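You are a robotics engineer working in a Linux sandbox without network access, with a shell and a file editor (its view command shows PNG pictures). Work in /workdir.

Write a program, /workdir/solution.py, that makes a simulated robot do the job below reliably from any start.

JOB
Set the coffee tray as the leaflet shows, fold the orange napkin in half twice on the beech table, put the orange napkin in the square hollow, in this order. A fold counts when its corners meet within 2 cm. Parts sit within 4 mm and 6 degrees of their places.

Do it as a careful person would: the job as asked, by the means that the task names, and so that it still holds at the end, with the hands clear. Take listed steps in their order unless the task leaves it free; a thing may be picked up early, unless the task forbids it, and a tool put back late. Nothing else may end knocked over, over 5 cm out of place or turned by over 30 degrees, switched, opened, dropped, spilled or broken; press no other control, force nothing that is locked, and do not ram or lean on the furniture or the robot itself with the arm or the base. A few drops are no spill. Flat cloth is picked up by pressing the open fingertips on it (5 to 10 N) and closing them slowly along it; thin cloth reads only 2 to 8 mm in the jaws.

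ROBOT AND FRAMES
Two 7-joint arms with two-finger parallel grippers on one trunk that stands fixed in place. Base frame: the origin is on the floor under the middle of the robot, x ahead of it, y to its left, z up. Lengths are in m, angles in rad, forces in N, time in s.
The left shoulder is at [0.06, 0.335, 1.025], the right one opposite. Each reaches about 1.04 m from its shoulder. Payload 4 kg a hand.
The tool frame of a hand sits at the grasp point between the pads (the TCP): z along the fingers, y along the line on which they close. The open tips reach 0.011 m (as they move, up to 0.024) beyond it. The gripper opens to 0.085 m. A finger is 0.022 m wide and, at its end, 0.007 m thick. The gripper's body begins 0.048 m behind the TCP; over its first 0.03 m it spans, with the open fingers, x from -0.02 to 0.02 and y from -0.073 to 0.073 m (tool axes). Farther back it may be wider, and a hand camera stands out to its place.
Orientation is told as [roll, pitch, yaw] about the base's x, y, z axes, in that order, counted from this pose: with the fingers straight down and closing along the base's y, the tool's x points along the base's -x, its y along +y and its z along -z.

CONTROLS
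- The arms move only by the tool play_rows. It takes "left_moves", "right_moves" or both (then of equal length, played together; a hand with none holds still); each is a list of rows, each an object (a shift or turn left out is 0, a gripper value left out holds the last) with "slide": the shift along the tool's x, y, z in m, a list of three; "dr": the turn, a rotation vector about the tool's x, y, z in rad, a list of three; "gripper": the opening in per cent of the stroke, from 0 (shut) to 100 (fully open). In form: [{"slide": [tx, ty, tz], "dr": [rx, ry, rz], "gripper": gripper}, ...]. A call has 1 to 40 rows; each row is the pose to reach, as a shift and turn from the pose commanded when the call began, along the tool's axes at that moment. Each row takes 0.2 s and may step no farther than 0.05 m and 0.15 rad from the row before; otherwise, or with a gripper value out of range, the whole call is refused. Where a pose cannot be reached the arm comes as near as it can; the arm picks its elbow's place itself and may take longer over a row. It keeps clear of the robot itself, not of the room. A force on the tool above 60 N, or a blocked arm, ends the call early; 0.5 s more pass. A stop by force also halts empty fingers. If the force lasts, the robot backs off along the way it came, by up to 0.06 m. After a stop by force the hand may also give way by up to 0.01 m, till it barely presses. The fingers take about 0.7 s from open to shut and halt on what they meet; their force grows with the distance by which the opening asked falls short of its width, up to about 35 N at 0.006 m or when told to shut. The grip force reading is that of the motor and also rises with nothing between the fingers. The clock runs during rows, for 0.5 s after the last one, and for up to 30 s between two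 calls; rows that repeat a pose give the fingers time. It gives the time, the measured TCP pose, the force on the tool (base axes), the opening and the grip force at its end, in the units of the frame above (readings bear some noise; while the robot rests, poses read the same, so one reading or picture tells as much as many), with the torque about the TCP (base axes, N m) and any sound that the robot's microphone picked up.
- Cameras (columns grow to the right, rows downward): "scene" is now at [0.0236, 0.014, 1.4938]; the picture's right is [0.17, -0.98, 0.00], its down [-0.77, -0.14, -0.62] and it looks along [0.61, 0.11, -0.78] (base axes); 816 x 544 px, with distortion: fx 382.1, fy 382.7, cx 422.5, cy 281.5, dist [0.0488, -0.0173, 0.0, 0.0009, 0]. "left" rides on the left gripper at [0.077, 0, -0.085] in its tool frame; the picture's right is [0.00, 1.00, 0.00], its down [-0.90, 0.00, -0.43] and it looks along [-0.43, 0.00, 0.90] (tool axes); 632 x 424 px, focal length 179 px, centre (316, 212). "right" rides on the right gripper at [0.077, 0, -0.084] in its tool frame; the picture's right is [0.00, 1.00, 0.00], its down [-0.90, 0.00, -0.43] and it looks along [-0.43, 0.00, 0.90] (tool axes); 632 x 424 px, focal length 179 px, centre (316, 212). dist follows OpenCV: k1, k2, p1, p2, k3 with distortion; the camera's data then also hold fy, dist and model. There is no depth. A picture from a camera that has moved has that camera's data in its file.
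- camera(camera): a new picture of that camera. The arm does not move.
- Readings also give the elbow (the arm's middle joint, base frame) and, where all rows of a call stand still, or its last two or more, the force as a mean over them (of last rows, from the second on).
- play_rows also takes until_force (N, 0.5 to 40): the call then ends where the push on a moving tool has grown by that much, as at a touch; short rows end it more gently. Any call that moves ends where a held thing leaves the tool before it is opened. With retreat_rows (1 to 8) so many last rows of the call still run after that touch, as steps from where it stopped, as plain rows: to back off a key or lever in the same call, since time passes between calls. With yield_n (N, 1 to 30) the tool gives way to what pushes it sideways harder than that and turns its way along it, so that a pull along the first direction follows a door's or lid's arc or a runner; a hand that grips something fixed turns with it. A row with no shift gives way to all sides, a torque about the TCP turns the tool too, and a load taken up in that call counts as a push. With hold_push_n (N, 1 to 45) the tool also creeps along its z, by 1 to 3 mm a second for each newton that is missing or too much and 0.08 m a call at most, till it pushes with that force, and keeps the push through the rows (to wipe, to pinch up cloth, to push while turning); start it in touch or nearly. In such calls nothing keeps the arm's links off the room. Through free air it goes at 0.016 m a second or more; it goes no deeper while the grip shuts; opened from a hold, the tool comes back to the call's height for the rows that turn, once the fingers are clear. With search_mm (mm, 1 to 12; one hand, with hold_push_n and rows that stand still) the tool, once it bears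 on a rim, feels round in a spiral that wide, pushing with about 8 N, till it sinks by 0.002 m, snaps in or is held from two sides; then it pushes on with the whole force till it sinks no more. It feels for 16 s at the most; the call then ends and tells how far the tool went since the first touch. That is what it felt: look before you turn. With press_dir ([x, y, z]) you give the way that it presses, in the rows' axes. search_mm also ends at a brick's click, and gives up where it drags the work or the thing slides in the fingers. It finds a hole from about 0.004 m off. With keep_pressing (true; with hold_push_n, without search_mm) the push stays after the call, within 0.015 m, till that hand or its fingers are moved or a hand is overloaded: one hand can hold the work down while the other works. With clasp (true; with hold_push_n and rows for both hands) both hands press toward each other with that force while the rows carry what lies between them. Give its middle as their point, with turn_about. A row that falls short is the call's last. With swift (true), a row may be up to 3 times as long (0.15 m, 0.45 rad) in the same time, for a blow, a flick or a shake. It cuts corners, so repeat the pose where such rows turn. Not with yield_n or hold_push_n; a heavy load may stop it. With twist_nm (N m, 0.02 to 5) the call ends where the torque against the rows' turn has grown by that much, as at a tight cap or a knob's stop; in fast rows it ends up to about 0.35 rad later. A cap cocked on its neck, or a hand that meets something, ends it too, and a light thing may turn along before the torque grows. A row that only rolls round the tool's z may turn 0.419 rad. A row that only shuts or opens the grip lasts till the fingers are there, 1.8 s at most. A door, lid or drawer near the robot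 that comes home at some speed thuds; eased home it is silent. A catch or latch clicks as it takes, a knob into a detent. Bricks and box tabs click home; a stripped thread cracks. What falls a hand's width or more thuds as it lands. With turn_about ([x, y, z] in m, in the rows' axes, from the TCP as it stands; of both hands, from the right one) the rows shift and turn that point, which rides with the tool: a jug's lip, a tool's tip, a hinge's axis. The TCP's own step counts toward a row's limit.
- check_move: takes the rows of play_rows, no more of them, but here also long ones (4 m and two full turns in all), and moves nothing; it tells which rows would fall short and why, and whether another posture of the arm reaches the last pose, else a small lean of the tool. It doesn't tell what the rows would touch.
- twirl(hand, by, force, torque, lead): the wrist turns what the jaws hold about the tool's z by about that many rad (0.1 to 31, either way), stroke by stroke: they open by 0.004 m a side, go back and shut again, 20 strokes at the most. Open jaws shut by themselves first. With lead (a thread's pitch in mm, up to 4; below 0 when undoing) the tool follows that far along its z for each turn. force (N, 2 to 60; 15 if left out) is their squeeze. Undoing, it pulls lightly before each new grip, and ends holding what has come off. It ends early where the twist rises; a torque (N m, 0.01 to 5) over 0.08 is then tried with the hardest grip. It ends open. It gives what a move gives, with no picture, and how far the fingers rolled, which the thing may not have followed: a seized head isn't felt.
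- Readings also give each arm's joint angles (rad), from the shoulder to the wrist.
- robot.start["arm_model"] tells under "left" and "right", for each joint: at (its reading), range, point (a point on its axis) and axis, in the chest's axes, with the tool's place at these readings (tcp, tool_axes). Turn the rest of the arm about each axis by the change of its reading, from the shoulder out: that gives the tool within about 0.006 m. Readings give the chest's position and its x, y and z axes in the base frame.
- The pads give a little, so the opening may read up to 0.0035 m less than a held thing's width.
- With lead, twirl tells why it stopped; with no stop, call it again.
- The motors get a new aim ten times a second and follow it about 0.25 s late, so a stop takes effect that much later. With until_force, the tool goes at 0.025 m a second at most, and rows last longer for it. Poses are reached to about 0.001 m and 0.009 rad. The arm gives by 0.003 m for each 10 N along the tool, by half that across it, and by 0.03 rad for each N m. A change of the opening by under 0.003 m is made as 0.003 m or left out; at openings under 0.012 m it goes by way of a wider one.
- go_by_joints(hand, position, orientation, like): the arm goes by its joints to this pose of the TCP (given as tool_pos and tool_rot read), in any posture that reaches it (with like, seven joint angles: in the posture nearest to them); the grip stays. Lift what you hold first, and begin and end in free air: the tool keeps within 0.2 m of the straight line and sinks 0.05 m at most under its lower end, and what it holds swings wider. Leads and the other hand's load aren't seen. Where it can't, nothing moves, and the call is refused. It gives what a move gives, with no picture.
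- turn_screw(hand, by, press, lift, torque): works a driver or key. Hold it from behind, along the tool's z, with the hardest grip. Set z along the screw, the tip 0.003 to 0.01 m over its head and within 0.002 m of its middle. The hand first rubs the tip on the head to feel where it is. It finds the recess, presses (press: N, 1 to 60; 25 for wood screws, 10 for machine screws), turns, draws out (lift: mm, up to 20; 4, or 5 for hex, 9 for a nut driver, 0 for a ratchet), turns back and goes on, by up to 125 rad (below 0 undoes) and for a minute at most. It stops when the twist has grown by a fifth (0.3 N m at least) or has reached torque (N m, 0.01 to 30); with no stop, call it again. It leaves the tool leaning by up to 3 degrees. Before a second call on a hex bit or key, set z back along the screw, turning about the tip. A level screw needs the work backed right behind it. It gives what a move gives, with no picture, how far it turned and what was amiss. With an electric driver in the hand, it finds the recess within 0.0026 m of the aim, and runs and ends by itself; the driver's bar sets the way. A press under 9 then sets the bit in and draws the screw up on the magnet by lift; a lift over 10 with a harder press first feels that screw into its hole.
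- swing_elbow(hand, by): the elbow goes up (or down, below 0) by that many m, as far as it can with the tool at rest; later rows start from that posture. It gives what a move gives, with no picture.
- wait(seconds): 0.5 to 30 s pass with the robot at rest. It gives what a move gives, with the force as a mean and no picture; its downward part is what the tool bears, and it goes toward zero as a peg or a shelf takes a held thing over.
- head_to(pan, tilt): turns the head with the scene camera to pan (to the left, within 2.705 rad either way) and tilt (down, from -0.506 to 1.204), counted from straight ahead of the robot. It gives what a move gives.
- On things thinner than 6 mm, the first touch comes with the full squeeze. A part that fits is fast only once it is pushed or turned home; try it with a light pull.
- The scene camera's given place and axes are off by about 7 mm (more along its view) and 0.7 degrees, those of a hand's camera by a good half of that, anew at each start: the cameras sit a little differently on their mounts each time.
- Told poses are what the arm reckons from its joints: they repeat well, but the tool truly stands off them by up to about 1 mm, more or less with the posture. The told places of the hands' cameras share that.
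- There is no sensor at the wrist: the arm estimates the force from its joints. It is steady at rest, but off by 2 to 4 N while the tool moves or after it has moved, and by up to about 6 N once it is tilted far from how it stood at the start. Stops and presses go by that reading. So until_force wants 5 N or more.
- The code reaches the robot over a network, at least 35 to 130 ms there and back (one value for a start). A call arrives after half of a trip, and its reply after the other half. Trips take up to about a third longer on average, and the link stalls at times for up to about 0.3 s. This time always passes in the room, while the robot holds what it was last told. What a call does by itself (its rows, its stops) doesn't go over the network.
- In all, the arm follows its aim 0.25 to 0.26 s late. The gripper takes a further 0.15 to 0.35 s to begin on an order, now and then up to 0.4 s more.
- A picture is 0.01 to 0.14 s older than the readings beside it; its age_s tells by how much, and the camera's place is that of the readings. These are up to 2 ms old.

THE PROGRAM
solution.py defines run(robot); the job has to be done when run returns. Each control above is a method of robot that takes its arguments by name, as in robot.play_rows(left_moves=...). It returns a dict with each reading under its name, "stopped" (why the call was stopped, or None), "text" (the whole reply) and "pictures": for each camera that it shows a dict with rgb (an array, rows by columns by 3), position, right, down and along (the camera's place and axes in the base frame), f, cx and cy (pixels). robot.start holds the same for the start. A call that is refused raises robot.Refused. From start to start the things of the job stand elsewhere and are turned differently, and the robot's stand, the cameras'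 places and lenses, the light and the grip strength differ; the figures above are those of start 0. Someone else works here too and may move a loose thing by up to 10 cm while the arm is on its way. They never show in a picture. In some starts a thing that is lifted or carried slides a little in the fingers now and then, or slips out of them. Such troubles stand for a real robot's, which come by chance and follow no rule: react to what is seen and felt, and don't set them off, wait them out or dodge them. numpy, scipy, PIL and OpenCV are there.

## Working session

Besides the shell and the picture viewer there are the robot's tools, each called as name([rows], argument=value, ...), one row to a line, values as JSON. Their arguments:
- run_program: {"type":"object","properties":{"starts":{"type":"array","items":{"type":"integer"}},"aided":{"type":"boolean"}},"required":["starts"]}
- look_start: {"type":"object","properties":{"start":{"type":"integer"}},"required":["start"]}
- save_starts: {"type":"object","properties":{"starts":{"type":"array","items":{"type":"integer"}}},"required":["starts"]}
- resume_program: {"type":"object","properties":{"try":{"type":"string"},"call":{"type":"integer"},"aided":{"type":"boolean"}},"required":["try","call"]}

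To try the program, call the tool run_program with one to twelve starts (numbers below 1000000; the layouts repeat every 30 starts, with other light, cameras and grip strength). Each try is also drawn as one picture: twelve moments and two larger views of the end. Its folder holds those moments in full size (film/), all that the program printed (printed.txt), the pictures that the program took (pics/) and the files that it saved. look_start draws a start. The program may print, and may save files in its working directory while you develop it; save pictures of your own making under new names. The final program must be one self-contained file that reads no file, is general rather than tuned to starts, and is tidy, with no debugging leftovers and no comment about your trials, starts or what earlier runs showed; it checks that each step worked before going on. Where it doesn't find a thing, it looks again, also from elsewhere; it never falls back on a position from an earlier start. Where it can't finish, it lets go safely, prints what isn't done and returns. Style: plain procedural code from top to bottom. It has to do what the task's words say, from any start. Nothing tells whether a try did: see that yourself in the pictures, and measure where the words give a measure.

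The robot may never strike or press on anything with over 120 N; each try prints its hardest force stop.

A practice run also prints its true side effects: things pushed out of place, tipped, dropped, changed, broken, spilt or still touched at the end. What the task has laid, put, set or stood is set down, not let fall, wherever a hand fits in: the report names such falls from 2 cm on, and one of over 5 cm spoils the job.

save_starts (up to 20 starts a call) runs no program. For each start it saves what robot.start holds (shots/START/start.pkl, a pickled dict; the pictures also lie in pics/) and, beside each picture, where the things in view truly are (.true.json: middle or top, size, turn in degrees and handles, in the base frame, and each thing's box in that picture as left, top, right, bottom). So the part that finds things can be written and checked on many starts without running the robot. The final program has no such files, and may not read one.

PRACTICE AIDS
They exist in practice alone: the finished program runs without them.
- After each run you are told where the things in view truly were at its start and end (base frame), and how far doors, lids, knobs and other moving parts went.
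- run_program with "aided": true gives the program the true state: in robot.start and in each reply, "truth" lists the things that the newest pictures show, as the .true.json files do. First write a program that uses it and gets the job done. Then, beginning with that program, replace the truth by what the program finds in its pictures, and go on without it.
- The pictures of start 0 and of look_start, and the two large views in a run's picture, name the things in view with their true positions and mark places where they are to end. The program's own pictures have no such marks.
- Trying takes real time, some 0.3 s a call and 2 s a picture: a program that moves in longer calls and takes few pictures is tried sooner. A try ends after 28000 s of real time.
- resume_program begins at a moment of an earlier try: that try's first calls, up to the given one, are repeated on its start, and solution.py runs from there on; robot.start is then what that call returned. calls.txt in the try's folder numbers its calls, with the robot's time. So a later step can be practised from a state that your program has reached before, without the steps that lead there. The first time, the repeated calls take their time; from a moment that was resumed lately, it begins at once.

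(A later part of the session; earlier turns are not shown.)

```bash
cd /workdir && cat src/d_napkin.py | sed -n '421,900p'; cat src/w_run.py
```

```text
def bring_to_edge(outline, quarters):
    """Turn the napkin to the left by so many quarters and slide it up to the table's edge. Gives its outline."""
    goal = in_lane(0.018, 0.0, 0.0)
    for tries in range(3 + abs(quarters)):
        step = np.sign(quarters) * (tries < abs(quarters))
        right, _, _, left = np.roll(corners_of(outline), step, 0)
        miss = np.abs((left + right) / 2 - goal)
        if not step and abs(left[0] - right[0]) < 0.01 and miss[0] < 0.016 and miss[1] < 0.025:
            break
        depth = np.cross(outline - right, unit(left - right))[:, 2].max()
        wide = min(depth, np.linalg.norm(left - right)) > (0.19 if step else 0.24)
        slide_napkin(left, right, depth / 2 if step else 0.07, goal, HANDS if wide else HANDS[:1])
        outline = see_napkin()
        world["score"] = result("slid", sides_of(outline), corners_of(outline)[[3, 0], :2])
    return outline


def take_side(outline, bite):
    """Slide the near side over the table's edge and grip all layers at both its corners.

    Gives, for each hand, the way from its corner to its fingertips; or None if a hand holds nothing.
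    """
    right, _, _, left = corners_of(outline)
    middle, half = np.array([-bite, (left[1] + right[1]) / 2, 0.0]), np.linalg.norm(left - right) / 2
    places = {hand: middle[1] + (half - INSETS[hand]) * SIDE[hand] for hand in HANDS}
    if reach_under("right", places["right"]):
        slide_napkin(left, right, 0.06, middle)
        if clamp("right") and reach_under("left", places["left"]) and clamp("left"):
            return {hand: at_height(fingertips(hand) - middle - half * SIDE[hand] * LEFTWARD, 0.0) for hand in HANDS}
    for hand in HANDS:
        if pose(hand)[0][0] < 0.0:
            grip([hand], [0.02, 0.04, EDGE_OPENING])
            move({hand: way_down(hand, places[hand])[1::-1]}, 0.12)


def carry_side(ways, pitches, speed=0.17):
    """Lead the hands that hold a side through their points, each with its pitch. Tells whether all went well."""
    return lead(ways, {hand: [edge_axes(LEANS[hand], pitch) for pitch in pitches] for hand in HANDS}, speed)


def let_slide(hands):
    """Open a little, draw the fingers back from under the side that they held, and rise."""
    shift(hands, 0.004 * UP, speed=0.01, opening=0.017)
    move({hand: [(position - 0.015 * AHEAD - length * axes[:, 2], axes) for length in (0.02, 0.045)]
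          for hand, (position, axes) in zip(hands, map(pose, hands))}, 0.1, opening=0.017)
    move({hand: [tip_pose(hand, fingertips(hand) + [0.04, 0.07 * SIDE[hand], 0.12], edge_axes(LEANS[hand] / 2, 0.2))]
          for hand in hands})


# ---------------------------------------------------------------- folding the napkin and putting it away

def trailing_side(outline):
    """The near side's middle, the way along it to the left, and its length, even if a corner is curled."""
    near = outline[outline[:, 0] < outline[:, 0].min() + 0.06]
    y, half = (near[:, 1].max() + near[:, 1].min()) / 2, np.ptp(near[:, 1]) / 2
    front = near[np.abs(near[:, 1] - y) < half - 0.02]
    slope, x = np.polyfit(front[:, 1] - y, front[:, 0], 1) if len(front) > 20 else (0.0, near[:, 0].min())
    middle, along = np.array([x, y, 0.0]), unit(np.array([np.clip(slope, -0.22, 0.22), 1.0, 0.0]))
    ends = (near - middle)[(near - middle) @ np.cross(along, UP) < 0.012] @ along
    return middle + (ends.max(initial=0.0) + ends.min(initial=0.0)) / 2 * along, along, np.ptp(np.r_[ends, 0.0])


def hang_by_side(grips, span, apex):
    """Let the napkin hang from the held side and draw its lower half over the table's edge onto the top.

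    Gives its trailing side, or None if the hands didn't get it there.
    """
    bite = np.mean([grips[hand][0] for hand in HANDS])
    spread = {hand: np.array([0.0, span / 2 * SIDE[hand] + grips[hand][1], bite - grips[hand][0]]) for hand in HANDS}
    stations = [(0.04, 0.06, 0.9), (0.09, 0.19, 0.45), (0.04, 0.32, 0.2), (-0.07, 0.32, 0.15), (-0.07, apex, 0.15)]
    for end in (0.22, 0.245, 0.27):
        stations.append((end, apex, 0.1))
        if not carry_side({hand: [in_lane(x, 0.0, z) + spread[hand] for x, z, _ in stations] for hand in HANDS},
                          [pitch for _, _, pitch in stations]):
            return None
        middle, along, length = trailing_side(napkin_outline([look(hand) for hand in HANDS]))
        world["score"] = log("RESULT trail", (1000 * middle[:2]).round(), round(along[0], 3), round(1000 * length), "of", round(1000 * span), "behind", round(1000 * (end - middle[0])), "w", *[round(1000 * width(hand), 1) for hand in HANDS])
        if middle[0] - abs(along[0]) * span / 2 > 0.006:
            break
        stations = []
    return middle, along, length


def fold_over(goals, apex):
    """Lay the held side on the trailing one without dragging the lower half, let the cloth settle and let go."""
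    way = [(0.105, apex, 0.25), (0.053, 0.085, 0.45), (0.023, 0.055, 0.6), (0.008, 0.035, 0.7), (0.004, 0.014, 0.8)]
    held = carry_side({hand: [goals[hand] + [x, 0.0, z] for x, z, _ in way] for hand in HANDS},
                      [pitch for _, _, pitch in way], 0.1)
    world["now"] = world["robot"].wait(seconds=1.5)
    let_slide(HANDS)
    return held


def fold_in_half(outline, quarters, folds, slack):
    """Hang the napkin from a side; fold it if it hangs fully open, else lay it out. Tells whether it is folded."""
    outline = bring_to_edge(outline, quarters)
    grips = take_side(outline, BITES[folds])
    if not grips:
        return False
    span, apex = sides_of(outline)[0], NAPKIN_SIDE / 2 - BITES[folds]
    if is_whole(span):
        span = max(span, NAPKIN_SIDE)
    trailing = hang_by_side(grips, span, apex)
    if trailing is None:
        draw_out()
        return False
    middle, along, length = trailing
    behind = (fingertips("left") + fingertips("right")) / 2 - middle
    if ((folds or is_whole(span)) and bluntness_of(outline)[0] < 0.005 + slack / 2
            and abs(length - span) < slack and behind[0] > 0.178 and abs(behind[1]) < 0.06):
        return fold_over({hand: middle + span / 2 * SIDE[hand] * along + grips[hand] for hand in HANDS}, apex)
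    carry_side({hand: [at_height(fingertips(hand) + 0.07 * AHEAD, 0.04)] for hand in HANDS}, [0.1])
    release(HANDS, 0.02)
    return False


def is_neat(outline, folds):
    """Whether the outline has the size of the napkin after so many folds, with no layer standing out."""
    excess = extent_of(outline) - [NAPKIN_SIDE / folds, NAPKIN_SIDE / 2]
    world["score"] = result("fold%d" % folds, sides_of(outline), excess)
    return excess.min() > -0.012 and excess[0] < (0.02, 0.016)[folds - 1] and excess[1] < 0.013


def put_napkin(outline):
    """Take the folded napkin by its near side and lay it in the square hollow, far side first."""
    see_tray([look("right")])
    outline = bring_to_edge(outline, 0)
    grips = take_side(outline, BITES[2])
    if not grips:
        return False
    half = sides_of(outline)[0] / 2
    lift = np.array([(0.045, 0.0, 0.06), (0.07, 0.0, 0.1), (0.11, 0.0, 0.16)])
    way = SQUARE_MIDDLE + [(-0.024, 0.0, 0.16), (0.061, 0.0, 0.145), (0.061, 0.0, 0.13), (0.036, 0.0, 0.105),
                           (-0.067, 0.002, 0.013)]
    ways = {hand: placed(world["tray"], way + grips[hand] + half * SIDE[hand] * LEFTWARD) for hand in HANDS}
    if not (carry_side({hand: fingertips(hand) + lift for hand in HANDS}, [0.9, 0.7, 0.7], 0.12)
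            and carry_side(ways, [0.7] * len(way), 0.12)) and fingertips("right")[2] > 0.05:
        draw_out()
        return False
    let_slide(HANDS)
    return lies_in_hollow()


def lies_in_hollow():
    """Whether the napkin lies neatly folded within the square hollow."""
    middle = placed(world["tray"], SQUARE_MIDDLE)
    view = look_at(middle, 0.24, "right")
    see_tray([view])
    outline = napkin_outline([view], middle[2] + 0.006)
    world["score"] = log("RESULT put, outside", round(1000 * outside_by(world["tray"], SQUARE_SIZE, outline, SQUARE_MIDDLE).max()))
    return is_neat(outline, 2) and outside_by(world["tray"], SQUARE_SIZE, outline, SQUARE_MIDDLE).max() < 0.004


def fold_and_put_napkin():
    """Open the napkin, fold it twice and put it away; begin anew if a fold is off. Counts the folds and the putting."""
    folds, idle, largest, by_tip = 0, 0, 0.0, False
    # The slack for a curled corner grows, since a crease may never come out.
    for slack in np.minimum(0.007 + 0.001 * np.arange(36), 0.022):
        outline = find_napkin()
        world["score"] = late() and 1 / 0
        if outline is None:
            return 0
        outline = pull_onto_table(outline)
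        if folds and is_neat(outline, folds) and not ground_height(outline).any():
            if folds == 1:
                folds += fold_in_half(outline, int(sides_of(outline)[0] > 0.75 * NAPKIN_SIDE), 1, slack)
            elif put_napkin(outline):
                return 3
            continue
        idle = idle + 1 if area_share(outline) < min(largest + 0.04, 0.96) else 0
        largest = max(largest, area_share(outline))
        # A flap on the face that the table's edge doesn't rub stays shut till the napkin is turned round.
        quarters = None if folds or idle > 3 else best_side(outline, [2] if idle == 2 else [0, 1, -1])
        if quarters is None:
            folds, largest, by_tip = 0, 0.0, area_share(outline) < 0.3 and not by_tip
            (lift_by_tip if by_tip else lift_by_edge)(outline)
        else:
            folds = int(fold_in_half(outline, quarters, 0, slack))
    return folds


# ---------------------------------------------------------------- the job

def do_job(done):
    """Take the steps in their order, and note in done which of them hold."""
    if not survey():
        print("The table with the two trays was not found.")
        return
    done["setting the coffee tray"] = set_tray()
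    if not done["setting the coffee tray"]:
        return
    rest_both()
    if max(shoulder(hand)[0] for hand in HANDS) > -WRIST_TO_TCP:
        print("The hands have no room between the trunk and the table's edge.")
        return
    world["heap"] = np.zeros((0, 3))
    steps = fold_and_put_napkin()
    done["folding the napkin twice"], done["putting the napkin in the square hollow"] = steps >= 2, steps == 3
    find_heap([look("right")])
    done["setting the coffee tray"] = set_tray()


def clear_hands():
    """Set down what the hands still hold, and bring them to their rest."""
    for hand in HANDS:
        if world["now"][hand + "_gripper_force"] > 5:
            shift([hand], (0.02 - fingertips(hand)[2]) * UP, speed=0.025, until_force=8)
            let_go(hand, width(hand) + JAW_ROOM)
    rest_both()


def run(robot):
    world.clear()
    world.update(robot=robot, now=robot.start, axes=LEVEL, origin=TABLE_HEIGHT * UP, set={}, heap=np.zeros((0, 3)))
    done = {"setting the coffee tray": False, "folding the napkin twice": False,
            "putting the napkin in the square hollow": False}
    try:
        do_job(done)
    except (robot.Refused, cv2.error, ValueError, LookupError, TypeError) as error:
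        print("The work had to stop:", error)
    clear_hands()
    for name in SECTIONS:
        if name not in world["set"]:
            print("Not in its place on the tray: the", name)
    for step in done:
        print("Done:" if done[step] else "Not done:", step)
```

```bash
cd /workdir && cat src/a_core.py
```

```text
"""Set the coffee tray, fold the napkin in half twice and put it in the square hollow.

Once the table is found, all places are given in its frame: x runs from its front
edge to the back, y to the left and z up from its top.
"""
import contextlib
import itertools

import cv2
import numpy as np
from scipy.ndimage import map_coordinates, maximum_filter
from scipy.optimize import least_squares
from scipy.spatial import cKDTree
from scipy.spatial.transform import Rotation

HANDS = ("left", "right")
OTHER = {"left": "right", "right": "left"}
SIDE = {"left": 1.0, "right": -1.0}
UP = np.array([0.0, 0.0, 1.0])
STROKE = 0.085
WRIST_TO_TCP = 0.3095
WRIST_REACH = 0.72
CAMERA_IN_TOOL = np.array([0.077, 0.0, -0.085])

# What is known in this run: the robot, its last readings, the frame, the cameras' mounts, the things.
world = {}


# ---------------------------------------------------------------- geometry

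def unit(vector):
    return vector / np.maximum(np.linalg.norm(vector, axis=-1, keepdims=True), 1e-9)


def turn(vector):
    return Rotation.from_rotvec(vector).as_matrix()


def wrap(angle):
    return (angle + np.pi) % (2 * np.pi) - np.pi


def direction(angle):
    return np.array([np.cos(angle), np.sin(angle), 0.0])


def at_height(point, z):
    return np.array([point[0], point[1], z])


def grid(*ranges):
    return np.stack(np.meshgrid(*ranges, indexing="ij"), -1)


def tool_axes(heading, tilt, lean=None):
    """Tool axes with the camera toward heading and the fingers tilted toward lean (or heading)."""
    lean = heading if lean is None else lean
    return turn(tilt * direction(lean - np.pi / 2)) @ turn(heading * UP) @ np.diag([1.0, -1.0, -1.0])


def tip_length(opening):
    """How far the fingertips reach beyond the TCP; they swing forward as they close."""
    return 0.0243 - 0.057 + np.sqrt(0.057 ** 2 - (opening / 2 - 0.006) ** 2)


def gripper_boxes(opening):
    """The gripper as boxes (low corner, high corner) in the tool frame."""
    half, tip = opening / 2, tip_length(opening)
    boxes = [((-0.011, half, tip - 0.009), (0.011, half + 0.0075, tip)),
             ((-0.011, half, tip - 0.038), (0.011, half + 0.012, tip - 0.009)),
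             ((-0.016, half, tip - 0.055), (0.016, half + 0.031, tip - 0.038))]
    for a, b in ((0.0, 0.33), (0.33, 0.67), (0.67, 1.0)):
        inner = min(half + (0.008 - half) * t for t in (a, b))
        outer = max(half + 0.033 + (0.036 - half) * t for t in (a, b))
        boxes.append(((-0.02, inner, tip - 0.055 - 0.04 * b), (0.02, outer, tip - 0.055 - 0.04 * a)))
    boxes += [((low[0], -high[1], low[2]), (high[0], -low[1], high[2])) for low, high in boxes]
    boxes += [((-0.015, -0.025, -0.095), (0.015, 0.025, -0.046)),
              ((-0.02, -0.07, -0.098), (0.02, 0.07, -0.07)),
              ((-0.04, -0.04, -0.26), (0.04, 0.04, -0.093)),
              ((-0.057, -0.019, -0.12), (-0.03, 0.019, -0.077)),
              ((0.06, -0.018, -0.12), (0.101, 0.018, -0.079)),
              ((0.03, -0.048, -0.165), (0.085, 0.048, -0.133))]
    return np.array(boxes)


# ---------------------------------------------------------------- moving

def to_frame(point):
    return world["axes"].T @ (np.asarray(point, float) - world["origin"])


def shoulder(hand):
    return to_frame([0.06, 0.335 * SIDE[hand], 1.025])


def bearing(hand, point):
    offset = point - shoulder(hand)
    return np.arctan2(offset[1], offset[0])


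def pose(hand):
    now = world["now"]
    axes = Rotation.from_euler("xyz", now[hand + "_tool_rot"]).as_matrix() @ np.diag([-1.0, 1.0, -1.0])
    return to_frame(now[hand + "_tool_pos"]), world["axes"].T @ axes


def width(hand):
    return world["now"][hand + "_width"]


def reaches(hand, position, axes):
    return 0.29 < np.linalg.norm(position - WRIST_TO_TCP * axes[:, 2] - shoulder(hand)) < WRIST_REACH


def within_reach(hand, position, axes):
    """The axes, leaned away from the shoulder or toward it by as little as brings the position in reach."""
    hinge = direction(bearing(hand, position) - np.pi / 2)
    leaned = (turn(angle * hinge) @ axes for angle in sorted(np.arange(-30, 31) * 0.03, key=abs))
    return next((choice for choice in leaned if reaches(hand, position, choice)), axes)


def winding(hand):
    """About how far the wrist has turned the camera to the left from the far side of the hand."""
    return -SIDE[hand] * sum(world["now"][hand + "_joint angles"][4::2])


def pose_numbers(hand, position, axes, wound=0.0):
    """A pose as position, lean and spin; the spin is counted the way that the wrist can turn."""
    side = np.cross(-UP, axes[:, 2])
    lean = unit(side) * np.arctan2(np.linalg.norm(side), -axes[2, 2])
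    level = turn(-lean) @ axes[:, 0]
    middle = bearing(hand, position) + wound
    return np.r_[position, lean, middle + wrap(np.arctan2(level[1], level[0]) - middle)]


def numbers_pose(numbers):
    return numbers[:3], turn(numbers[3:6]) @ tool_axes(numbers[6], 0.0)


def play(rows, **options):
    moves = {hand + "_moves": rows[hand] for hand in rows}
    world["now"] = world["robot"].play_rows(**moves, **options)
    return world["now"]["stopped"]


def hindered():
    """The hands that couldn't follow their last rows to the end."""
    text = world["now"]["text"]
    return [hand for hand in HANDS if f"{hand} hand out of reach" in text or f"({hand} hand)" in text]


def move(paths, speed=0.22, opening=None, **options):
    """Lead hands together through their lists of (position, axes). Tells why it stopped, if it did."""
    poses = {hand: [pose(hand)] for hand in paths}
    last = {hand: pose_numbers(hand, *pose(hand), winding(hand)) for hand in paths}
    for goals in zip(*paths.values()):
        ends = {hand: pose_numbers(hand, *goal) for hand, goal in zip(paths, goals)}
        legs = [ends[hand] - last[hand] for hand in paths]
        count = max(max(np.linalg.norm(leg[:3]) / (0.2 * speed), (np.linalg.norm(leg[3:6]) + abs(leg[6])) / 0.14)
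                    for leg in legs)
        for hand in paths:
            poses[hand] += [numbers_pose(step) for step in np.linspace(last[hand], ends[hand], int(count) + 2)[1:]]
        last = ends
    jaws = {} if opening is None else {"gripper": min(100.0, 100 * opening / STROKE)}
    for first in range(0, len(poses[hand]) - 1, 40):
        rows = {}
        for hand in paths:
            start, frame = poses[hand][first]
            rows[hand] = [{"slide": (frame.T @ (p - start)).tolist(),
                           "dr": Rotation.from_matrix(frame.T @ axes).as_rotvec().tolist(), **jaws}
                          for p, axes in poses[hand][first + 1:first + 41]]
        if play(rows, **options) or hindered():
            break
    return world["now"]["stopped"]


def shift(hands, offset, **options):
    return move({hand: [(pose(hand)[0] + offset, pose(hand)[1])] for hand in hands}, **options)


def grip(hands, openings, **options):
    rows = [{"gripper": float(np.clip(100 * opening / STROKE, 0, 100))} for opening in openings]
    return play({hand: rows for hand in hands}, **options)


def view_pose(hand, target, distance, heading=None, tilt=0.1):
    """A pose in reach from which the hand's camera sees the target clear of the fingers."""
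    lean = bearing(hand, target)
    for change in sorted(np.arange(-12, 24) * 0.05, key=abs):
        axes = tool_axes(lean if heading is None else heading, tilt + change, lean)
        position = target - axes @ (CAMERA_IN_TOOL + distance * np.array([-0.15, 0.0, 0.99]))
        if reaches(hand, position, axes):
            break
    return position, axes


# ---------------------------------------------------------------- pictures

def make_view(camera, picture):
    """A picture with its camera's data as told, in the present frame."""
    u, _, vt = np.linalg.svd(np.column_stack([picture[key] for key in ("right", "down", "along")]))
    view = {"camera": camera, "rgb": picture["rgb"],
            "position": to_frame(picture["position"]), "axes": world["axes"].T @ u @ vt,
            "focal": np.array([picture["f"], picture.get("fy", picture["f"])]),
            "centre": np.array([picture["cx"], picture["cy"]]) - 0.5, "dist": picture.get("dist")}
    if camera in HANDS:
        view["tool"], view["opening"] = pose(camera), width(camera)
    return view


def remounted(view, mount):
    return {**view, "position": view["position"] + view["axes"] @ mount[:3], "axes": view["axes"] @ turn(mount[3:])}


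def project(view, points):
    local = (points - view["position"]) @ view["axes"]
    flat = local[..., :2] / np.maximum(local[..., 2:], 0.004)
    if view["dist"] is not None:
        k1, k2, p1, p2, k3 = view["dist"]
        x, y = flat[..., 0], flat[..., 1]
        r2 = np.minimum(x * x + y * y, 2.5)
        radial = 1 + r2 * (k1 + r2 * (k2 + r2 * k3))
        flat = np.stack([x * radial + 2 * p1 * x * y + p2 * (r2 + 2 * x * x),
                         y * radial + 2 * p2 * x * y + p1 * (r2 + 2 * y * y)], -1)
    return flat * view["focal"] + view["centre"]


def sample(image, pixels):
    """Values of an image at (column, row) places; zero outside it."""
    if image.ndim == 3:
        return np.stack([sample(image[..., i], pixels) for i in range(image.shape[2])], -1)
    return map_coordinates(image, [pixels[..., 1], pixels[..., 0]], np.float32, order=1)


def prepared(view):
    """Add the tints, the colour gradients and the mask of what the hand itself doesn't hide."""
    free = np.ones(view["rgb"].shape[:2], np.uint8)
    if "tool" in view:
        position, axes = view["tool"]
        for box in gripper_boxes(view["opening"])[:-4]:
            pixels = project(view, position + grid(*box.T).reshape(-1, 3) @ axes.T)
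            cv2.fillConvexPoly(free, cv2.convexHull(pixels.round().astype(np.int32)), 0)
    smooth = cv2.GaussianBlur(view["rgb"].astype(np.float32), (0, 0), 0.8).transpose(2, 0, 1)
    red, green, blue = np.log(smooth + 8)
    tint = np.dstack([red - green, green - blue, np.maximum(np.maximum(red, green), blue)])
    red, green, blue = smooth
    colour = np.dstack([(red + green + blue) / 3, 2 * (red - green), 1.5 * (green - blue)])
    level = cv2.GaussianBlur(colour[..., 0], (0, 0), 8)[..., None] + 40
    dx, dy = (cv2.Sobel(colour, -1, *order, scale=0.125) / level for order in ((1, 0), (0, 1)))
    return {**view, "tint": tint, "dx": dx, "dy": dy, "free": cv2.erode(free, np.ones((3, 3), np.uint8))}


def snapshot(camera):
    world["now"] = world["robot"].wait(seconds=0.5)
    return make_view(camera, world["robot"].camera(camera=camera)["pictures"][camera])


def look(camera):
    return prepared(remounted(snapshot(camera), world["mount"][camera]))


def image_normals(view, points, tangents):
    pixels = project(view, points)
    along = unit(project(view, points + 0.0005 * tangents) - pixels)
    return pixels, along[..., ::-1] * [1, -1]


def edge_strength(view, pixels, normals):
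    """How much more the colour changes across than along the outline at these places."""
    dx, dy = sample(view["dx"], pixels), sample(view["dy"], pixels)
    across = np.linalg.norm(dx * normals[..., :1] + dy * normals[..., 1:], axis=-1)
    along = np.linalg.norm(dy * normals[..., :1] - dx * normals[..., 1:], axis=-1)
    return np.maximum(across - 1.5 * along, 0) * (sample(view["free"], pixels) > 0.99)


def outline_score(view, points, tangents):
    """From 0 to 1: how well outlines (the last axis but one runs along each) lie on edges."""
    pixels, normals = image_normals(view, points, tangents)
    strength = edge_strength(view, pixels, normals)
    seen = np.maximum(sample(view["free"], pixels).sum(-1), 0.4 * points.shape[-2])
    return (strength / (strength + 0.03)).sum(-1) / seen


def nearest_edges(view, points, tangents, span):
    """For each outline point: the nearby edge's pixel, its normal, and whether there is one."""
    pixels, normals = image_normals(view, points, tangents)
    steps = np.arange(-span, span + 0.1, 0.25)
    strength = edge_strength(view, pixels[:, None] + steps[:, None] * normals[:, None], normals[:, None])
    strength = cv2.GaussianBlur(strength, (7, 1), 1.5, borderType=cv2.BORDER_REPLICATE)
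    peaks = strength * (strength >= maximum_filter(strength, (1, 3)))
    peaks[:, [0, -1]] = 0
    best = (peaks / (peaks + 0.05) * np.exp(-0.5 * (steps / span) ** 2)).argmax(1)
    return pixels + steps[best, None] * normals, normals, peaks[np.arange(len(best)), best] > 0.012


def fit_outline(views, outline, place, freedom, spans=(3, 2, 1.5)):
    """Settle a body's outline on the edges of the views.

    outline(eye) gives points and tangents in the body's frame, place is (position, axes), and each
    row of freedom is a way (shift, turn) in which it may move, as large as is to be expected.
    Returns the place and the share of the visible outline that lies on edges.
    """
    def moved(amounts):
        step = amounts @ freedom
        return place[0] + step[:3], turn(step[3:]) @ place[1]

    def misses(amounts):
        position, axes = moved(amounts)
        gaps = [((project(view, position + points @ axes.T) - edges) * normals).sum(1)
                for view, points, edges, normals in matches]
        return np.concatenate(gaps + [0.5 * amounts])

    amounts = np.zeros(len(freedom))
    for span in spans:
        position, axes = moved(amounts)
        matches, seen = [], 0
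        for view in views:
            points, tangents = outline(axes.T @ (view["position"] - position))
            edges, normals, found = nearest_edges(view, position + points @ axes.T, tangents @ axes.T, span)
            matches.append((view, points[found], edges[found], normals[found]))
            seen += max(sample(view["free"], project(view, position + points @ axes.T)).sum(), 0.3 * len(points))
        amounts = least_squares(misses, amounts, loss="cauchy", f_scale=span / 3).x
    return moved(amounts), (np.abs(misses(amounts)[:-len(amounts)]) < 1.0).sum() / seen


# ---------------------------------------------------------------- the hand cameras' mounts

def matched_rays(views):
    """Features seen in two of the views: the views' numbers and both rays in camera axes."""
    sift = cv2.SIFT_create(2500, contrastThreshold=0.015, enable_precise_upscale=True)
    features = []
    for view in views:
        keys, marks = sift.detectAndCompute(cv2.cvtColor(view["rgb"], cv2.COLOR_RGB2GRAY), prepared(view)["free"])
        flat = (np.array([key.pt for key in keys]) - view["centre"]) / view["focal"]
        features.append((np.c_[flat, np.ones(len(flat))], np.sqrt(marks / marks.sum(1, keepdims=True))))
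    pairs = []
    for i, j in itertools.combinations(range(len(views)), 2):
        for best, second in cv2.BFMatcher().knnMatch(features[i][1], features[j][1], k=2):
            if best.distance < 0.8 * second.distance:
                pairs.append((i, j, features[i][0][best.queryIdx], features[j][0][best.trainIdx]))
    return [np.array(column) for column in zip(*pairs)]


def pad_edges(view):
    """The two edges of each open pad that stand out against the room, with the way off the pad."""
    position, axes = view["tool"]
    tip, edges = tip_length(view["opening"]), []
    for y in np.array([-1, 1]) * (view["opening"] / 2 + 0.0003):
        edges += [((x, y, tip), (1, 0, 0), (0, 0, 1)) for x in np.linspace(-0.008, 0.009, 14)]
        edges += [((-0.011, y, tip - z), (0, 0, 1), (-1, 0, 0)) for z in np.linspace(0.004, 0.032, 14)]
    points, tangents, outward = np.array(edges, float).transpose(1, 0, 2) @ axes.T
    return position + points, tangents, outward


def find_mount(views):
    """How a camera truly sits on its hand, from features of the room and from its own fingers."""
    first, second, rays_a, rays_b = matched_rays(views)
    places, frames = (np.array([view[key] for view in views]) for key in ("position", "axes"))
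    blend = {**views[-1], "rgb": np.mean([view["rgb"] for view in views], 0)}
    points, tangents, outward = pad_edges(blend)

    def ray_gaps(mount):
        axes, eyes = frames @ turn(mount[3:]), places + frames @ mount[:3]
        a, b = np.einsum("nij,nj->ni", axes[first], rays_a), np.einsum("nij,nj->ni", axes[second], rays_b)
        plane_a, plane_b = np.cross(eyes[second] - eyes[first], a), np.cross(eyes[second] - eyes[first], b)
        slopes = np.c_[np.einsum("nji,nj->ni", axes[second], plane_a)[:, :2],
                       np.einsum("nji,nj->ni", axes[first], plane_b)[:, :2]]
        return blend["focal"][0] * (plane_a * b).sum(1) / np.maximum(np.linalg.norm(slopes, axis=1), 1e-9)

    def all_gaps(mount):
        pads = ((project(remounted(blend, mount), points) - edges) * normals).sum(1)[found]
        return np.r_[ray_gaps(mount)[good], np.tile(pads, 4)]

    mount = np.zeros(6)
    for limit in (10, 3):
        good = np.abs(ray_gaps(mount)) < limit
        mount = least_squares(lambda m: np.r_[ray_gaps(m)[good], m / 0.01], mount,
                              loss="cauchy", f_scale=limit / 3, x_scale=0.01).x
    near, far = np.arange(-0.003, 0.0031, 0.0005), np.arange(-0.012, 0.0121, 0.0005)
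    offsets = grid(near, near, far).reshape(-1, 1, 3) @ blend["tool"][1].T
    grey, view = np.log(blend["rgb"].mean(2) + 20), remounted(blend, mount)
    outside, inside = (sample(grey, project(view, points + offsets + step * outward)) for step in (0.0015, -0.0015))
    mount[:3] -= blend["axes"].T @ offsets[np.minimum(outside - inside, 0.6).sum(1).argmax(), 0]
    blend = {**prepared(blend), "free": np.ones(grey.shape)}
    for limit in (3, 1.5):
        good = np.abs(ray_gaps(mount)) < limit
        edges, normals, found = nearest_edges(remounted(blend, mount), points, tangents, limit)
        mount = least_squares(all_gaps, mount, loss="cauchy", f_scale=limit / 3, x_scale=0.01).x
    return mount, good.sum() > 80 and found.mean() > 0.7
```

look_start(start=3)

```text
clock: 0.0
left_tool_pos: [0.454, -0.07, 1.0787]
left_tool_rot: [0.002, 0.0, 0.0]
left_ft_force: [0.0, 0.0, 0.0]
left_wrist_torque: [0.0, 0.0, 0.0]
left_width: 0.0853
left_gripper_force: 0.0
left_joint angles: [0.784, 0.632, -0.016, 0.864, 0.009, 1.646, 2.346]
left_elbow: [0.24, 0.1579, 1.3639]
right_tool_pos: [0.4972, -0.5646, 1.0006]
right_tool_rot: [0.0, 0.0, 0.0]
right_ft_force: [0.0, 0.0, 0.0]
right_wrist_torque: [0.0, 0.0, 0.0]
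right_width: 0.0853
right_gripper_force: 0.2
right_joint angles: [-0.087, 0.531, 0.679, 1.391, -0.333, 1.335, -2.367]
right_elbow: [0.2751, -0.3559, 1.386]
chest position: [-0.0001, -0.0, 1.0248]
chest axes: [[1.0, -0.0002, 0.0], [0.0002, 1.0, 0.0], [0.0, 0.0, 1.0]]
head pan, tilt: [-0.908, 0.719]
pictures: runs/043_start3/pics/000_scene.png, runs/043_start3/pics/000_right.png, runs/043_start3/pics/000_left.png
```

View /workdir/runs/043_start3/pics/000_scene.png

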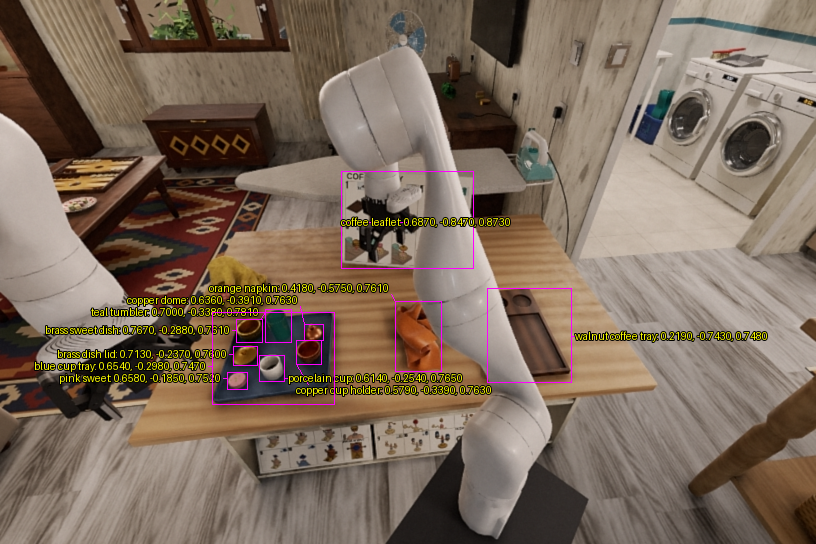

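```bash
cd /workdir && cat src/c_parts.py
```

```text
# ---------------------------------------------------------------- getting about

TRAVEL_HEIGHT = 0.145
# The hands keep to the front half of the table, clear of the leaflet.
WORK_DEPTH = 0.38
REST_JOINTS = [-0.35, 0.3, 0.0, 1.7, 0.0, 1.0, 0.4]


def rest_pose(hand):
    return at_height(shoulder(hand) + 0.46 * direction(0.35 * SIDE[hand]), 0.26), tool_axes(0.0, 0.2)


def route(hand, position, axes):
    """The way to a pose over all that stands on the table."""
    here, turned = pose(hand)
    above = at_height(here, max(here[2], TRAVEL_HEIGHT))
    return [(above, within_reach(hand, above, turned)),
            (at_height(position, max(position[2], TRAVEL_HEIGHT)), axes), (position, axes)]


def rise(hand):
    if pose(hand)[0][2] < TRAVEL_HEIGHT - 0.01:
        move({hand: route(hand, *pose(hand))[:1]})


def make_room(hand, point):
    """Send the other hand to its rest if it is near where this one is to work."""
    other = OTHER[hand]
    here = pose(other)[0]
    if (here[1] - point[1]) * SIDE[other] < 0.36 and np.linalg.norm(here - rest_pose(other)[0]) > 0.02:
        move({other: route(other, *rest_pose(other))})


def take_posture(hand, position, axes, joints):
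    """Go to a pose by the joints, in the posture nearest to the given one, if the arm can."""
    rise(hand)
    angles = Rotation.from_matrix(world["axes"] @ axes @ np.diag([-1.0, 1.0, -1.0])).as_euler("xyz")
    with contextlib.suppress(world["robot"].Refused):
        world["now"] = world["robot"].go_by_joints(
            hand=hand, position=(world["origin"] + world["axes"] @ position).tolist(),
            orientation=angles.tolist(), like=joints)


def rest_both():
    """Bring both hands to their rest, and unwind an arm that gets there in a twisted posture."""
    move({hand: route(hand, *rest_pose(hand)) for hand in HANDS}, opening=STROKE)
    for hand in HANDS:
        if np.abs(np.subtract(world["now"][hand + "_joint angles"], REST_JOINTS)).max() > 1.2:
            take_posture(hand, *rest_pose(hand), REST_JOINTS)


def travel(hand, position, axes):
    make_room(hand, position)
    if np.linalg.norm(pose(hand)[0] - position) > 0.002 or np.abs(pose(hand)[1] - axes).max() > 0.02:
        rise(hand)
        move({hand: route(hand, position, axes)[1:]}, opening=STROKE)


def nearer_hand(point):
    return min(HANDS, key=lambda hand: np.linalg.norm(point - shoulder(hand)))


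def look_at(point, distance=0.3, hand=None):
    hand = hand or nearer_hand(point)
    travel(hand, *view_pose(hand, point, distance))
    return look(hand)


def survey():
    """Find the table, learn how the hand cameras sit, and find the trays, the napkin and the parts."""
    robot = world["robot"]
    pan, tilt = robot.start["head pan, tilt"]
    for offset in (0.0, 0.6, -0.6, 1.2, -1.2):
        world["now"] = robot.head_to(pan=pan + offset, tilt=tilt)
        if find_table(prepared(snapshot("scene"))):
            break
    else:
        return False
    shots = {hand: [] for hand in HANDS}
    targets = {hand: np.array([0.18, 0.26 * SIDE[hand], 0.0]) for hand in HANDS}
    sense = {hand: np.sign(winding(hand)) for hand in HANDS}
    for distance in (0.3, 0.35):
        for heading, tilt in ((2.7, 0.1), (1.9, 0.45), (1.1, 0.0), (0.2, 0.2), (-0.6, 0.45)):
            move({hand: [view_pose(hand, target, distance, bearing(hand, target) + sense[hand] * heading, tilt)]
                  for hand, target in targets.items()}, opening=STROKE)
            for hand in HANDS:
                shots[hand].append(snapshot(hand))
        mounts = {hand: find_mount(shots[hand]) for hand in HANDS}
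        if all(sure for _, sure in mounts.values()):
            break
    world["mount"] = {hand: mounts[hand][0] for hand in HANDS}
    views = {hand: [prepared(remounted(shot, world["mount"][hand])) for shot in shots[hand][-4:]] for hand in HANDS}
    world["table tint"] = {hand: table_tint(views[hand]) for hand in HANDS}
    settle_table(views["left"] + views["right"])
    return take_stock(views["left"][1:] + views["right"][1:])


def take_stock(views):
    """Find the trays, the napkin and the loose parts; look again, also from elsewhere, for what is missing."""
    for x, y in ((0.2, 0.25), (0.12, 0.2), (0.3, 0.36), (None, None)):
        if views and find_tray(views, "tray") and find_tray(views, "blue tray"):
            find_heap(views)
            for name in [name for name in SECTIONS if name not in world["set"]]:
                place, score = find_part(views, name)
                if score > 0.33:
                    world[name] = place
            return True
        if x is not None:
            views = [look_at(np.array([x, y * SIDE[hand], 0.0])) for hand in HANDS]
    return False


def peek_position(target, axes, height):
    """Where the TCP is at this height when its camera sees the target past what the fingers hold."""
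    start = target - 0.066 * axes[:, 0]
    return start + (height - start[2]) / axes[2, 2] * axes[:, 2]


def two_looks(hand, target, axes):
    """Two close views of a place, from side by side."""
    views = []
    for side in (-0.045, 0.045):
        position = peek_position(target, axes, TRAVEL_HEIGHT) + side * axes[:, 1]
        travel(hand, position, within_reach(hand, position, axes))
        views.append(look(hand))
    return views


def search_for(name, near):
    """Look for a part near a place, then all over the table, and see from close by how it lies."""
    world.pop(name, None)
    places = grid([0.12, 0.33], [-0.4, -0.15, 0.1, 0.35], [0.0]).reshape(-1, 3)
    for point in [at_height(near, 0.0)] + sorted(places, key=lambda place: np.linalg.norm(place - near)):
        views = [look_at(point, 0.27)]
        place, score = find_fallen(views, name, [seat(name), *likely_spots(views, name, 3)])
        if score > 0.3:
            middle = placed(place, part_middle(name))
            hand = nearer_hand(middle)
            views = two_looks(hand, middle, view_pose(hand, middle, 0.22)[1])
            place, score = find_fallen(views, name, [seat(name), at_height(middle, ground_height(middle))])
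            if score > 0.33:
                world[name] = place
                return True
    return False


# ---------------------------------------------------------------- setting the tray

# Where an upright part is held: height on its axis, how far the fingertips go past that, and its width there.
HOLDS = {"holder": (0.029, 0.013, 0.057), "cup": (0.038, 0.007, 0.047), "dome": (0.032, 0.006, 0.014),
         "tumbler": (0.062, 0.018, 0.05), "dish": (0.026, 0.011, 0.059), "sweet": (0.014, 0.005, 0.038),
         "lid": (0.027, 0.008, 0.016)}
JAW_ROOM = 0.015
COVERED_BY = {"holder": "cup", "cup": "dome", "dish": "lid", "sweet": "lid"}


def hold_of(name):
    if world[name][1][2, 2] > 0.8:
        return HOLDS[name]
    return 1.2 * part_middle(name)[2], 0.006, 2 * SECTIONS[name][:, 0].max()


def obstacles(*but):
    """Points on the tops of the table, the trays, the heaped napkin and the parts."""
    ground = table_grid(0.008, 0.0).reshape(-1, 3)
    ground[:, 2] = ground_height(ground)
    rim = placed(world["blue tray"], rectangle(BLUE_TRAY_SIZE - 0.004)[0] + 0.014 * UP)
    parts = [placed(world[name], SURFACES[name]) for name in SECTIONS if name in world and name not in but]
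    return np.vstack([ground, rim, world["heap"], *parts])


def around(point, cloud):
    return cloud[np.linalg.norm(cloud - point, axis=1) < 0.25]


def clearance(position, axes, opening, cloud, enough=0.01):
    """The least gap between the gripper and the points, up to what is enough."""
    local = (cloud - position) @ axes
    boxes = gripper_boxes(opening)
    local = local[((local > boxes.min((0, 1)) - enough) & (local < boxes.max((0, 1)) + enough)).all(1), None]
    return np.maximum(boxes[:, 0] - local, local - boxes[:, 1]).max(-1).min(initial=enough)


def merit_of(hand, position, axes, opening, cloud):
    """How good a pose is to work in: in reach, clear of things, little twisted and leaning away from the shoulder."""
    ahead = direction(bearing(hand, position))
    twist = pose_numbers(hand, position, axes)[6] - bearing(hand, position)
    if abs(twist) > 2.7 or not all(reaches(hand, at_height(position, z), axes) for z in (position[2], TRAVEL_HEIGHT)):
        return -np.inf
    gap, lean = clearance(position, axes, opening, cloud), at_height(axes[:, 2], 0.0)
    awry = np.linalg.norm(lean) * (np.linalg.norm(lean) - lean @ ahead)
    return 400 * min(gap, 0.004) + 100 * gap - 0.1 * twist ** 2 - 3 * awry


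def grasp(name, place, axes):
    """The TCP's position for holding the part at this place, and the part's place in the tool frame."""
    height, depth, span = hold_of(name)
    position = placed(place, height * UP) - (tip_length(span) - depth) * axes[:, 2]
    return position, ((place[0] - position) @ axes, axes.T @ place[1])


def put_position(name, held, spot, axes):
    """The TCP's position at which the held part touches down on the spot."""
    return resting(name, spot, axes @ held[1])[0] - axes @ held[0]


def plan_carry(hand, name, goal):
    """How the hand best takes a level part to the goal: (hand, goal, axes to pick, axes to put), and its merit."""
    cloud = obstacles(name, SEATS[name][0])
    spots = world[name][0], goal + 0.016 * UP * (name == "sweet")
    clouds, plans = [around(spot, cloud) for spot in spots], []
    for tilt in np.arange(0.0, 0.75, 0.07):
        ends = []
        for spot, near in zip(spots, clouds):
            choices = [tool_axes(bearing(hand, spot) + twist, tilt) for twist in np.arange(-1.6, 2.1, 0.1)]
            ends.append(best_of((axes, merit_of(hand, grasp(name, (spot, LEVEL), axes)[0], axes,
                                                HOLDS[name][2] + JAW_ROOM, near)) for axes in choices))
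        plans.append(((hand, goal, ends[0][0], ends[1][0]), ends[0][1] + ends[1][1] - 0.5 * tilt - 4 * tilt ** 2))
    return best_of(plans)


def plan_righting(hand, name, goal):
    """Like plan_carry, for a tilted or fallen part that is to be set down as nearly upright as can be."""
    cloud, opening, axis = obstacles(name), hold_of(name)[2] + JAW_ROOM, world[name][1][:, 2]
    near, picks = around(world[name][0], cloud) - 0.002 * UP, []
    for offset, tilt, side in itertools.product(np.arange(-0.8, 0.9, 0.4), np.arange(0.05, 1.1, 0.125), (-1, 1)):
        along = tool_axes(bearing(hand, world[name][0]) + offset, tilt)[:, 2]
        across = side * unit(np.cross(along, axis))
        axes = np.column_stack([np.cross(across, along), across, along])
        merit = merit_of(hand, grasp(name, world[name], axes)[0], axes, opening, near)
        picks.append((axes, merit - 2 * np.arccos(-along @ axis) - tilt ** 2 + 0.3 * side))
    pick_axes, pick_merit = best_of(picks)
    held = grasp(name, world[name], pick_axes)[1]
    needed = np.arctan2(held[1][0, 2], -held[1][2, 2])
    near, puts = around(goal, cloud) - 0.004 * UP, []
    for most, heading in itertools.product((0.65, 0.8, 0.95, 1.1), np.arange(0, 2 * np.pi, 0.2)):
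        axes = tool_axes(heading, np.clip(needed, -most, most))
        merit = merit_of(hand, put_position(name, held, goal, axes), axes, opening, near)
        puts.append((axes, merit - 3 * max(abs(needed) - most, 0.0)))
    put_axes, put_merit = best_of(puts)
    return (hand, goal, pick_axes, put_axes), pick_merit + put_merit


def relay_spot(name):
    """A free and flat place, off the table's edge, that both hands reach well."""
    spots = grid(np.arange(0.1, 0.3, 0.015), np.arange(-0.4, 0.4, 0.015), [0.0]).reshape(-1, 3)
    spots[:, 2] = ground_height(spots)
    cloud, merits = obstacles(name), []
    for spot in spots:
        gaps = np.linalg.norm((cloud - spot)[:, :2], axis=1) - np.clip(cloud[:, 2], 0.01, 0.03)
        room = gaps[np.abs(cloud[:, 2] - spot[2]) > 0.002].min()
        strain = np.clip([np.linalg.norm(spot - shoulder(hand)) for hand in HANDS], 0.76, 0.9).sum()
        merits.append(10 * min(room, 0.04) - strain - 0.2 * np.linalg.norm(spot - [0.2, -0.1, 0.0]))
    return spots[np.argmax(merits)]


def holds(hand):
    return abs(width(hand) - world["grip view"]["opening"]) < 0.004


def has_slid(name, view):
    """Whether the held part's edges have left the places that they had in the picture when it was gripped."""
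    before = world["grip view"]
    place = placed(before["tool"], world["held"][0]), before["tool"][1] @ world["held"][1]
    points, tangents = part_outline(name, (before["position"] - place[0]) @ place[1])
    outline = placed(place, points), tangents @ place[1].T
    edges, normals, clear = nearest_edges(before, *outline, 3)
    now, _, found = nearest_edges({**view, "position": before["position"], "axes": before["axes"]}, *outline, 3)
    clear &= edge_strength(before, edges, normals) > 0.03
    world["score"] = (clear & found & (np.linalg.norm(now - edges, axis=1) < 1.1)).sum() / clear.sum()
    return (clear & found & (np.linalg.norm(now - edges, axis=1) < 1.1)).sum() < 0.5 * clear.sum()


def pick(hand, name, axes):
    """Look at the part from close by and grip it, unless it has been moved. Tells whether it is held."""
    top = at_height(placed(world[name], part_middle(name)), placed(world[name], SURFACES[name])[:, 2].max())
    upright = axes if axes[2, 2] < -0.85 else tool_axes(pose_numbers(hand, top, axes)[6], 0.5, bearing(hand, top))
    position = peek_position(top, upright, max(top[2] + 0.06, 0.115))
    travel(hand, position, within_reach(hand, position, upright))
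    place, score = find_part([look(hand)], name)
    if score < 0.3 or np.linalg.norm(place[0] - world[name][0]) > 0.008:
        return False
    world[name] = place
    span = hold_of(name)[2]
    position = grasp(name, place, axes)[0]
    move({hand: [(at_height(position, pose(hand)[0][2]), axes), (at_height(position, top[2] + 0.035), axes)]},
         opening=span + JAW_ROOM)
    move({hand: [(position, axes)]}, speed=0.05, until_force=10)
    if np.linalg.norm(pose(hand)[0] - position) < 0.007:
        grip([hand], np.linspace(span + JAW_ROOM, span - 0.01, 4))
    if abs(width(hand) - span + 0.001) > 0.005:
        let_go(hand, span + JAW_ROOM)
        return False
    world["grip view"] = look(hand)
    position, axes = pose(hand)
    world["held"] = (place[0] - position) @ axes * [1, 0, 1], axes.T @ place[1]
    return True


def let_go(hand, opening):
    grip([hand], np.linspace(width(hand), opening, 4)[1:])
    shift([hand], max(TRAVEL_HEIGHT - pose(hand)[0][2], 0.04) * UP, speed=0.12)


def low_way(hand, start, goal, cloud, room):
    """The shares and places of a short way that goes round what is tall and keeps off the table's edge."""
    shares = np.linspace(0, 1, int(np.linalg.norm(goal - start) / 0.02) + 3)[:, None]
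    bulge = np.sqrt(shares * (1 - shares)) * np.cross(UP, goal - start)
    tall = cKDTree(np.vstack([cloud[cloud[:, 2] > 0.02], shoulder(hand)])[:, :2])
    ways = []
    for first, last in itertools.product(np.arange(-8, 9) / 4, repeat=2):
        way = start + shares * (goal - start) + (first + shares * (last - first)) * bulge
        toll = 1 + 12 * (tall.query(way[:, :2])[0] < room) + 30 * ((way[:, 0] < 0.075) | (way[:, 0] > WORK_DEPTH))
        toll += 15 * (np.linalg.norm(way - shoulder(hand), axis=1) > 0.86)
        ways.append((way, -np.linalg.norm(np.diff(way, axis=0), axis=1) @ (toll[1:] + toll[:-1])))
    return zip(shares, best_of(ways)[0])


def carry(hand, name, goal, axes):
    """Bring the TCP over the goal, with the held part no higher than need be. Tells whether it is still held."""
    height, depth, span = HOLDS[name]
    margin = SECTIONS[name][:, 1].max() - height + depth
    cloud, radius = obstacles(name), SECTIONS[name][:, 0].max()
    first, last = pose_numbers(hand, *pose(hand), winding(hand)), pose_numbers(hand, goal, axes)
    way = []
    for share, position in low_way(hand, first[:3], goal, cloud, radius + 0.02):
        turned = within_reach(hand, position, numbers_pose(first + share * (last - first))[1])
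        body = position + placed(world["held"], SURFACES[name]) @ turned.T
        near = around(position, cloud)
        ground = near[cKDTree(body[:, :2]).query(near[:, :2])[0] < 0.007, 2].max(initial=0.0)
        position[2] += ground + np.clip(margin, 0.012, 0.023) - body[:, 2].min()
        while clearance(position, turned, span, near) < 0.006:
            position[2] += 0.004
        way.append((position, turned))
    heights = maximum_filter([position[2] for position, _ in way], 3)
    heights[[0, -1]] = np.maximum(heights[[0, -1]], [first[2], goal[2]])
    way = [(at_height(position, z), turned) for (position, turned), z in zip(way, heights)]
    return not move({hand: way[:1] + way}, speed=0.2) and holds(hand)


def see_tray(views):
    """Measure the coffee tray anew; what has been set on it goes along."""
    place, share = fit_outline(views, tray_outline, world["tray"], SLIDE_AND_SPIN, (5, 3, 2, 1.5))
    if share < 0.4:
        turned = [(world["tray"][0], turn(angle * UP) @ world["tray"][1]) for angle in np.arange(-0.15, 0.16, 0.03)]
        place, _ = best_of(best_shift(views[0], lambda eye: [column[::4] for column in tray_outline(eye)],
                                      place, 0.1, 0.0025) for place in turned)
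        place, share = fit_outline(views, tray_outline, place, SLIDE_AND_SPIN, (5, 3, 2, 1.5))
    world["score"] = share
    if share > 0.35:
        world["tray"] = place
        for name, foot in world["set"].items():
            world[name] = placed(place, foot), LEVEL
    return share > 0.35


def see_seat(view, name):
    base = SEATS[name][0]
    if not see_tray([view]):
        return False
    if base != "tray":
        rim = SECTIONS[base][:, 1].max() - 0.012
        world[base], _ = fit_outline([view], lambda eye: part_outline(base, eye, rim), world[base], SLIDE, (2, 1.5))
    return True


def lower(hand, position, axes, sink):
    """Lower the hand to a position, slowly over the last stretch. Tells how far short of it something stopped it."""
    over = at_height(position, pose(hand)[0][2]), axes
    move({hand: [over, over]}, speed=0.1)
    if over[0][2] < position[2] + sink + 0.008 or not move({hand: [(position + (sink + 0.005) * UP, axes)]},
                                                           speed=0.05, until_force=8):
        move({hand: [(position, axes)]}, speed=0.01, until_force=7)
    return pose(hand)[0][2] - position[2]


def aim_for(name):
    """The seat, drawn toward the middle of the hollow under it, so that the play of stacked parts doesn't add up."""
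    middles = placed(world["tray"], np.array(list(HOLLOWS.values())))
    offset = min((middles - seat(name)) * [1, 1, 0], key=np.linalg.norm)
    return seat(name) + np.clip(offset / 2, -0.0007, 0.0007)


def put_in_seat(hand, name, axes):
    """Look at the seat past the held part and lower the part into it, trying beside it if it meets a rim."""
    sink = SEATS[name][2]
    height = put_position(name, world["held"], seat(name), axes)[2] + sink + 0.015
    if not carry(hand, name, peek_position(seat(name) + sink * UP, axes, height), axes):
        return False
    view = look(hand)
    if not see_seat(view, name) or has_slid(name, view):
        return False
    # The fingers don't fit into the dish, so the sweet is let go when they are just over its rim.
    below_tips = HOLDS[name][0] - HOLDS[name][1] - 0.01 * abs(axes[2, 0])
    spare = max(sink - below_tips, 0.0) * (name == "sweet")
    position = put_position(name, world["held"], aim_for(name) + spare * UP, axes)
    if carry(hand, name, position, axes):
        for offset in np.vstack([np.zeros(3), 0.0022 * ring(6)[[0, 3, 1, 4, 2, 5]]]):
            if lower(hand, position + offset, axes, sink - spare) < 0.0035:
                return holds(hand)
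            shift([hand], 0.006 * UP)
            if not holds(hand) or has_slid(name, look(hand)):
                break
    return False


def see_seated(hand, name, axes):
    """See from two sides how the part has come to sit."""
    views = two_looks(hand, seat(name) + 0.03 * UP, axes)
    see_tray(views)
    freedom, hidden = (SLIDE, -1.0) if name == "sweet" else (ANY_WAY, SEATS[name][2] - 0.001)
    world[name], score = settle_part(views, name, (seat(name), LEVEL), freedom, hidden)
    world["score"] = world[name][0] - seat(name), world[name][1][:2, 2], score
    if score < 0.25:
        del world[name]


def is_home(name, slack):
    """Whether the part was last seen level in its seat; from then on it is known by its place on the tray."""
    offset = placed(world[name], 2 * part_middle(name)) - 2 * part_middle(name) - seat(name)
    if max(np.hypot(*offset[:2]), 1.1 * abs(offset[2])) < 0.005 * slack and world[name][1][2, 2] > np.cos(0.1 * slack):
        world[name] = seat(name) + at_height(offset, 0.0) / 2, LEVEL
        world["set"][name] = (world[name][0] - world["tray"][0]) @ world["tray"][1]
    return name in world["set"]


def plan_move(name):
    """Straight to the seat if one hand can do that, else to a free spot between the hands."""
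    foot, axes = world[name]
    if axes[2, 2] < 0.997:
        spot = relay_spot(name)
        return best_of(plan_righting(hand, name, spot) for hand in HANDS)
    plan, merit = plan_carry(nearer_hand(seat(name)), name, seat(name))
    if merit > 3.5 or np.linalg.norm(foot - shoulder(plan[0])) < 0.8:
        if np.ptp(ground_height(foot + SECTIONS[name][1, 0] * ring(16))) == 0:
            return plan, merit
    return plan_carry(nearer_hand(foot), name, relay_spot(name))


def set_part(name):
    """Bring a part to its seat; find it again and stand it up if it gets away. Tells whether it sits there."""
    near = world["blue tray"][0]
    for _ in range(14):
        if name not in world and not search_for(name, near):
            return False
        if is_home(name, 1.5 if name == "sweet" else 1.0):
            return True
        (hand, goal, pick_axes, put_axes), merit = plan_move(name)
        if merit == -np.inf:
            return False
        make_room(hand, goal)
        (near, lay), opening = world[name], hold_of(name)[2] + JAW_ROOM
        if not pick(hand, name, pick_axes):
            del world[name]
            continue
        if np.array_equal(goal, seat(name)):
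            if put_in_seat(hand, name, put_axes):
                let_go(hand, opening)
                see_seated(hand, name, put_axes)
                near = seat(name)
                continue
            goal = relay_spot(name)
        position = put_position(name, world["held"], goal - 0.001 * UP, put_axes)
        if holds(hand) and carry(hand, name, position, put_axes):
            lower(hand, position, put_axes, 0.002)
        world[name], near = (goal, LEVEL), pose(hand)[0]
        if not holds(hand) or lay[2, 2] < 0.9:
            del world[name]
        let_go(hand, opening)
    return False


def check_again(name):
    """Look at a part that has been set; it no longer counts as set unless it shows in its seat from some side."""
    del world["set"][name]
    hand = nearer_hand(seat(name))
    for twist in (0.0, 0.8, -0.8):
        see_seated(hand, name, view_pose(hand, seat(name), 0.22, bearing(hand, seat(name)) + twist)[1])
        if name in world and is_home(name, 2.0):
            break


def set_tray():
    """Set the parts in the leaflet's order, then see whether they all still sit there. Tells whether they do."""
    for _ in range(3):
        if not all(name in world["set"] or set_part(name) for name in SECTIONS):
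            return False
        for name in reversed(SECTIONS):
            if COVERED_BY.get(name) not in world["set"]:
                check_again(name)
        if len(world["set"]) == len(SECTIONS):
            return True
    return False
```

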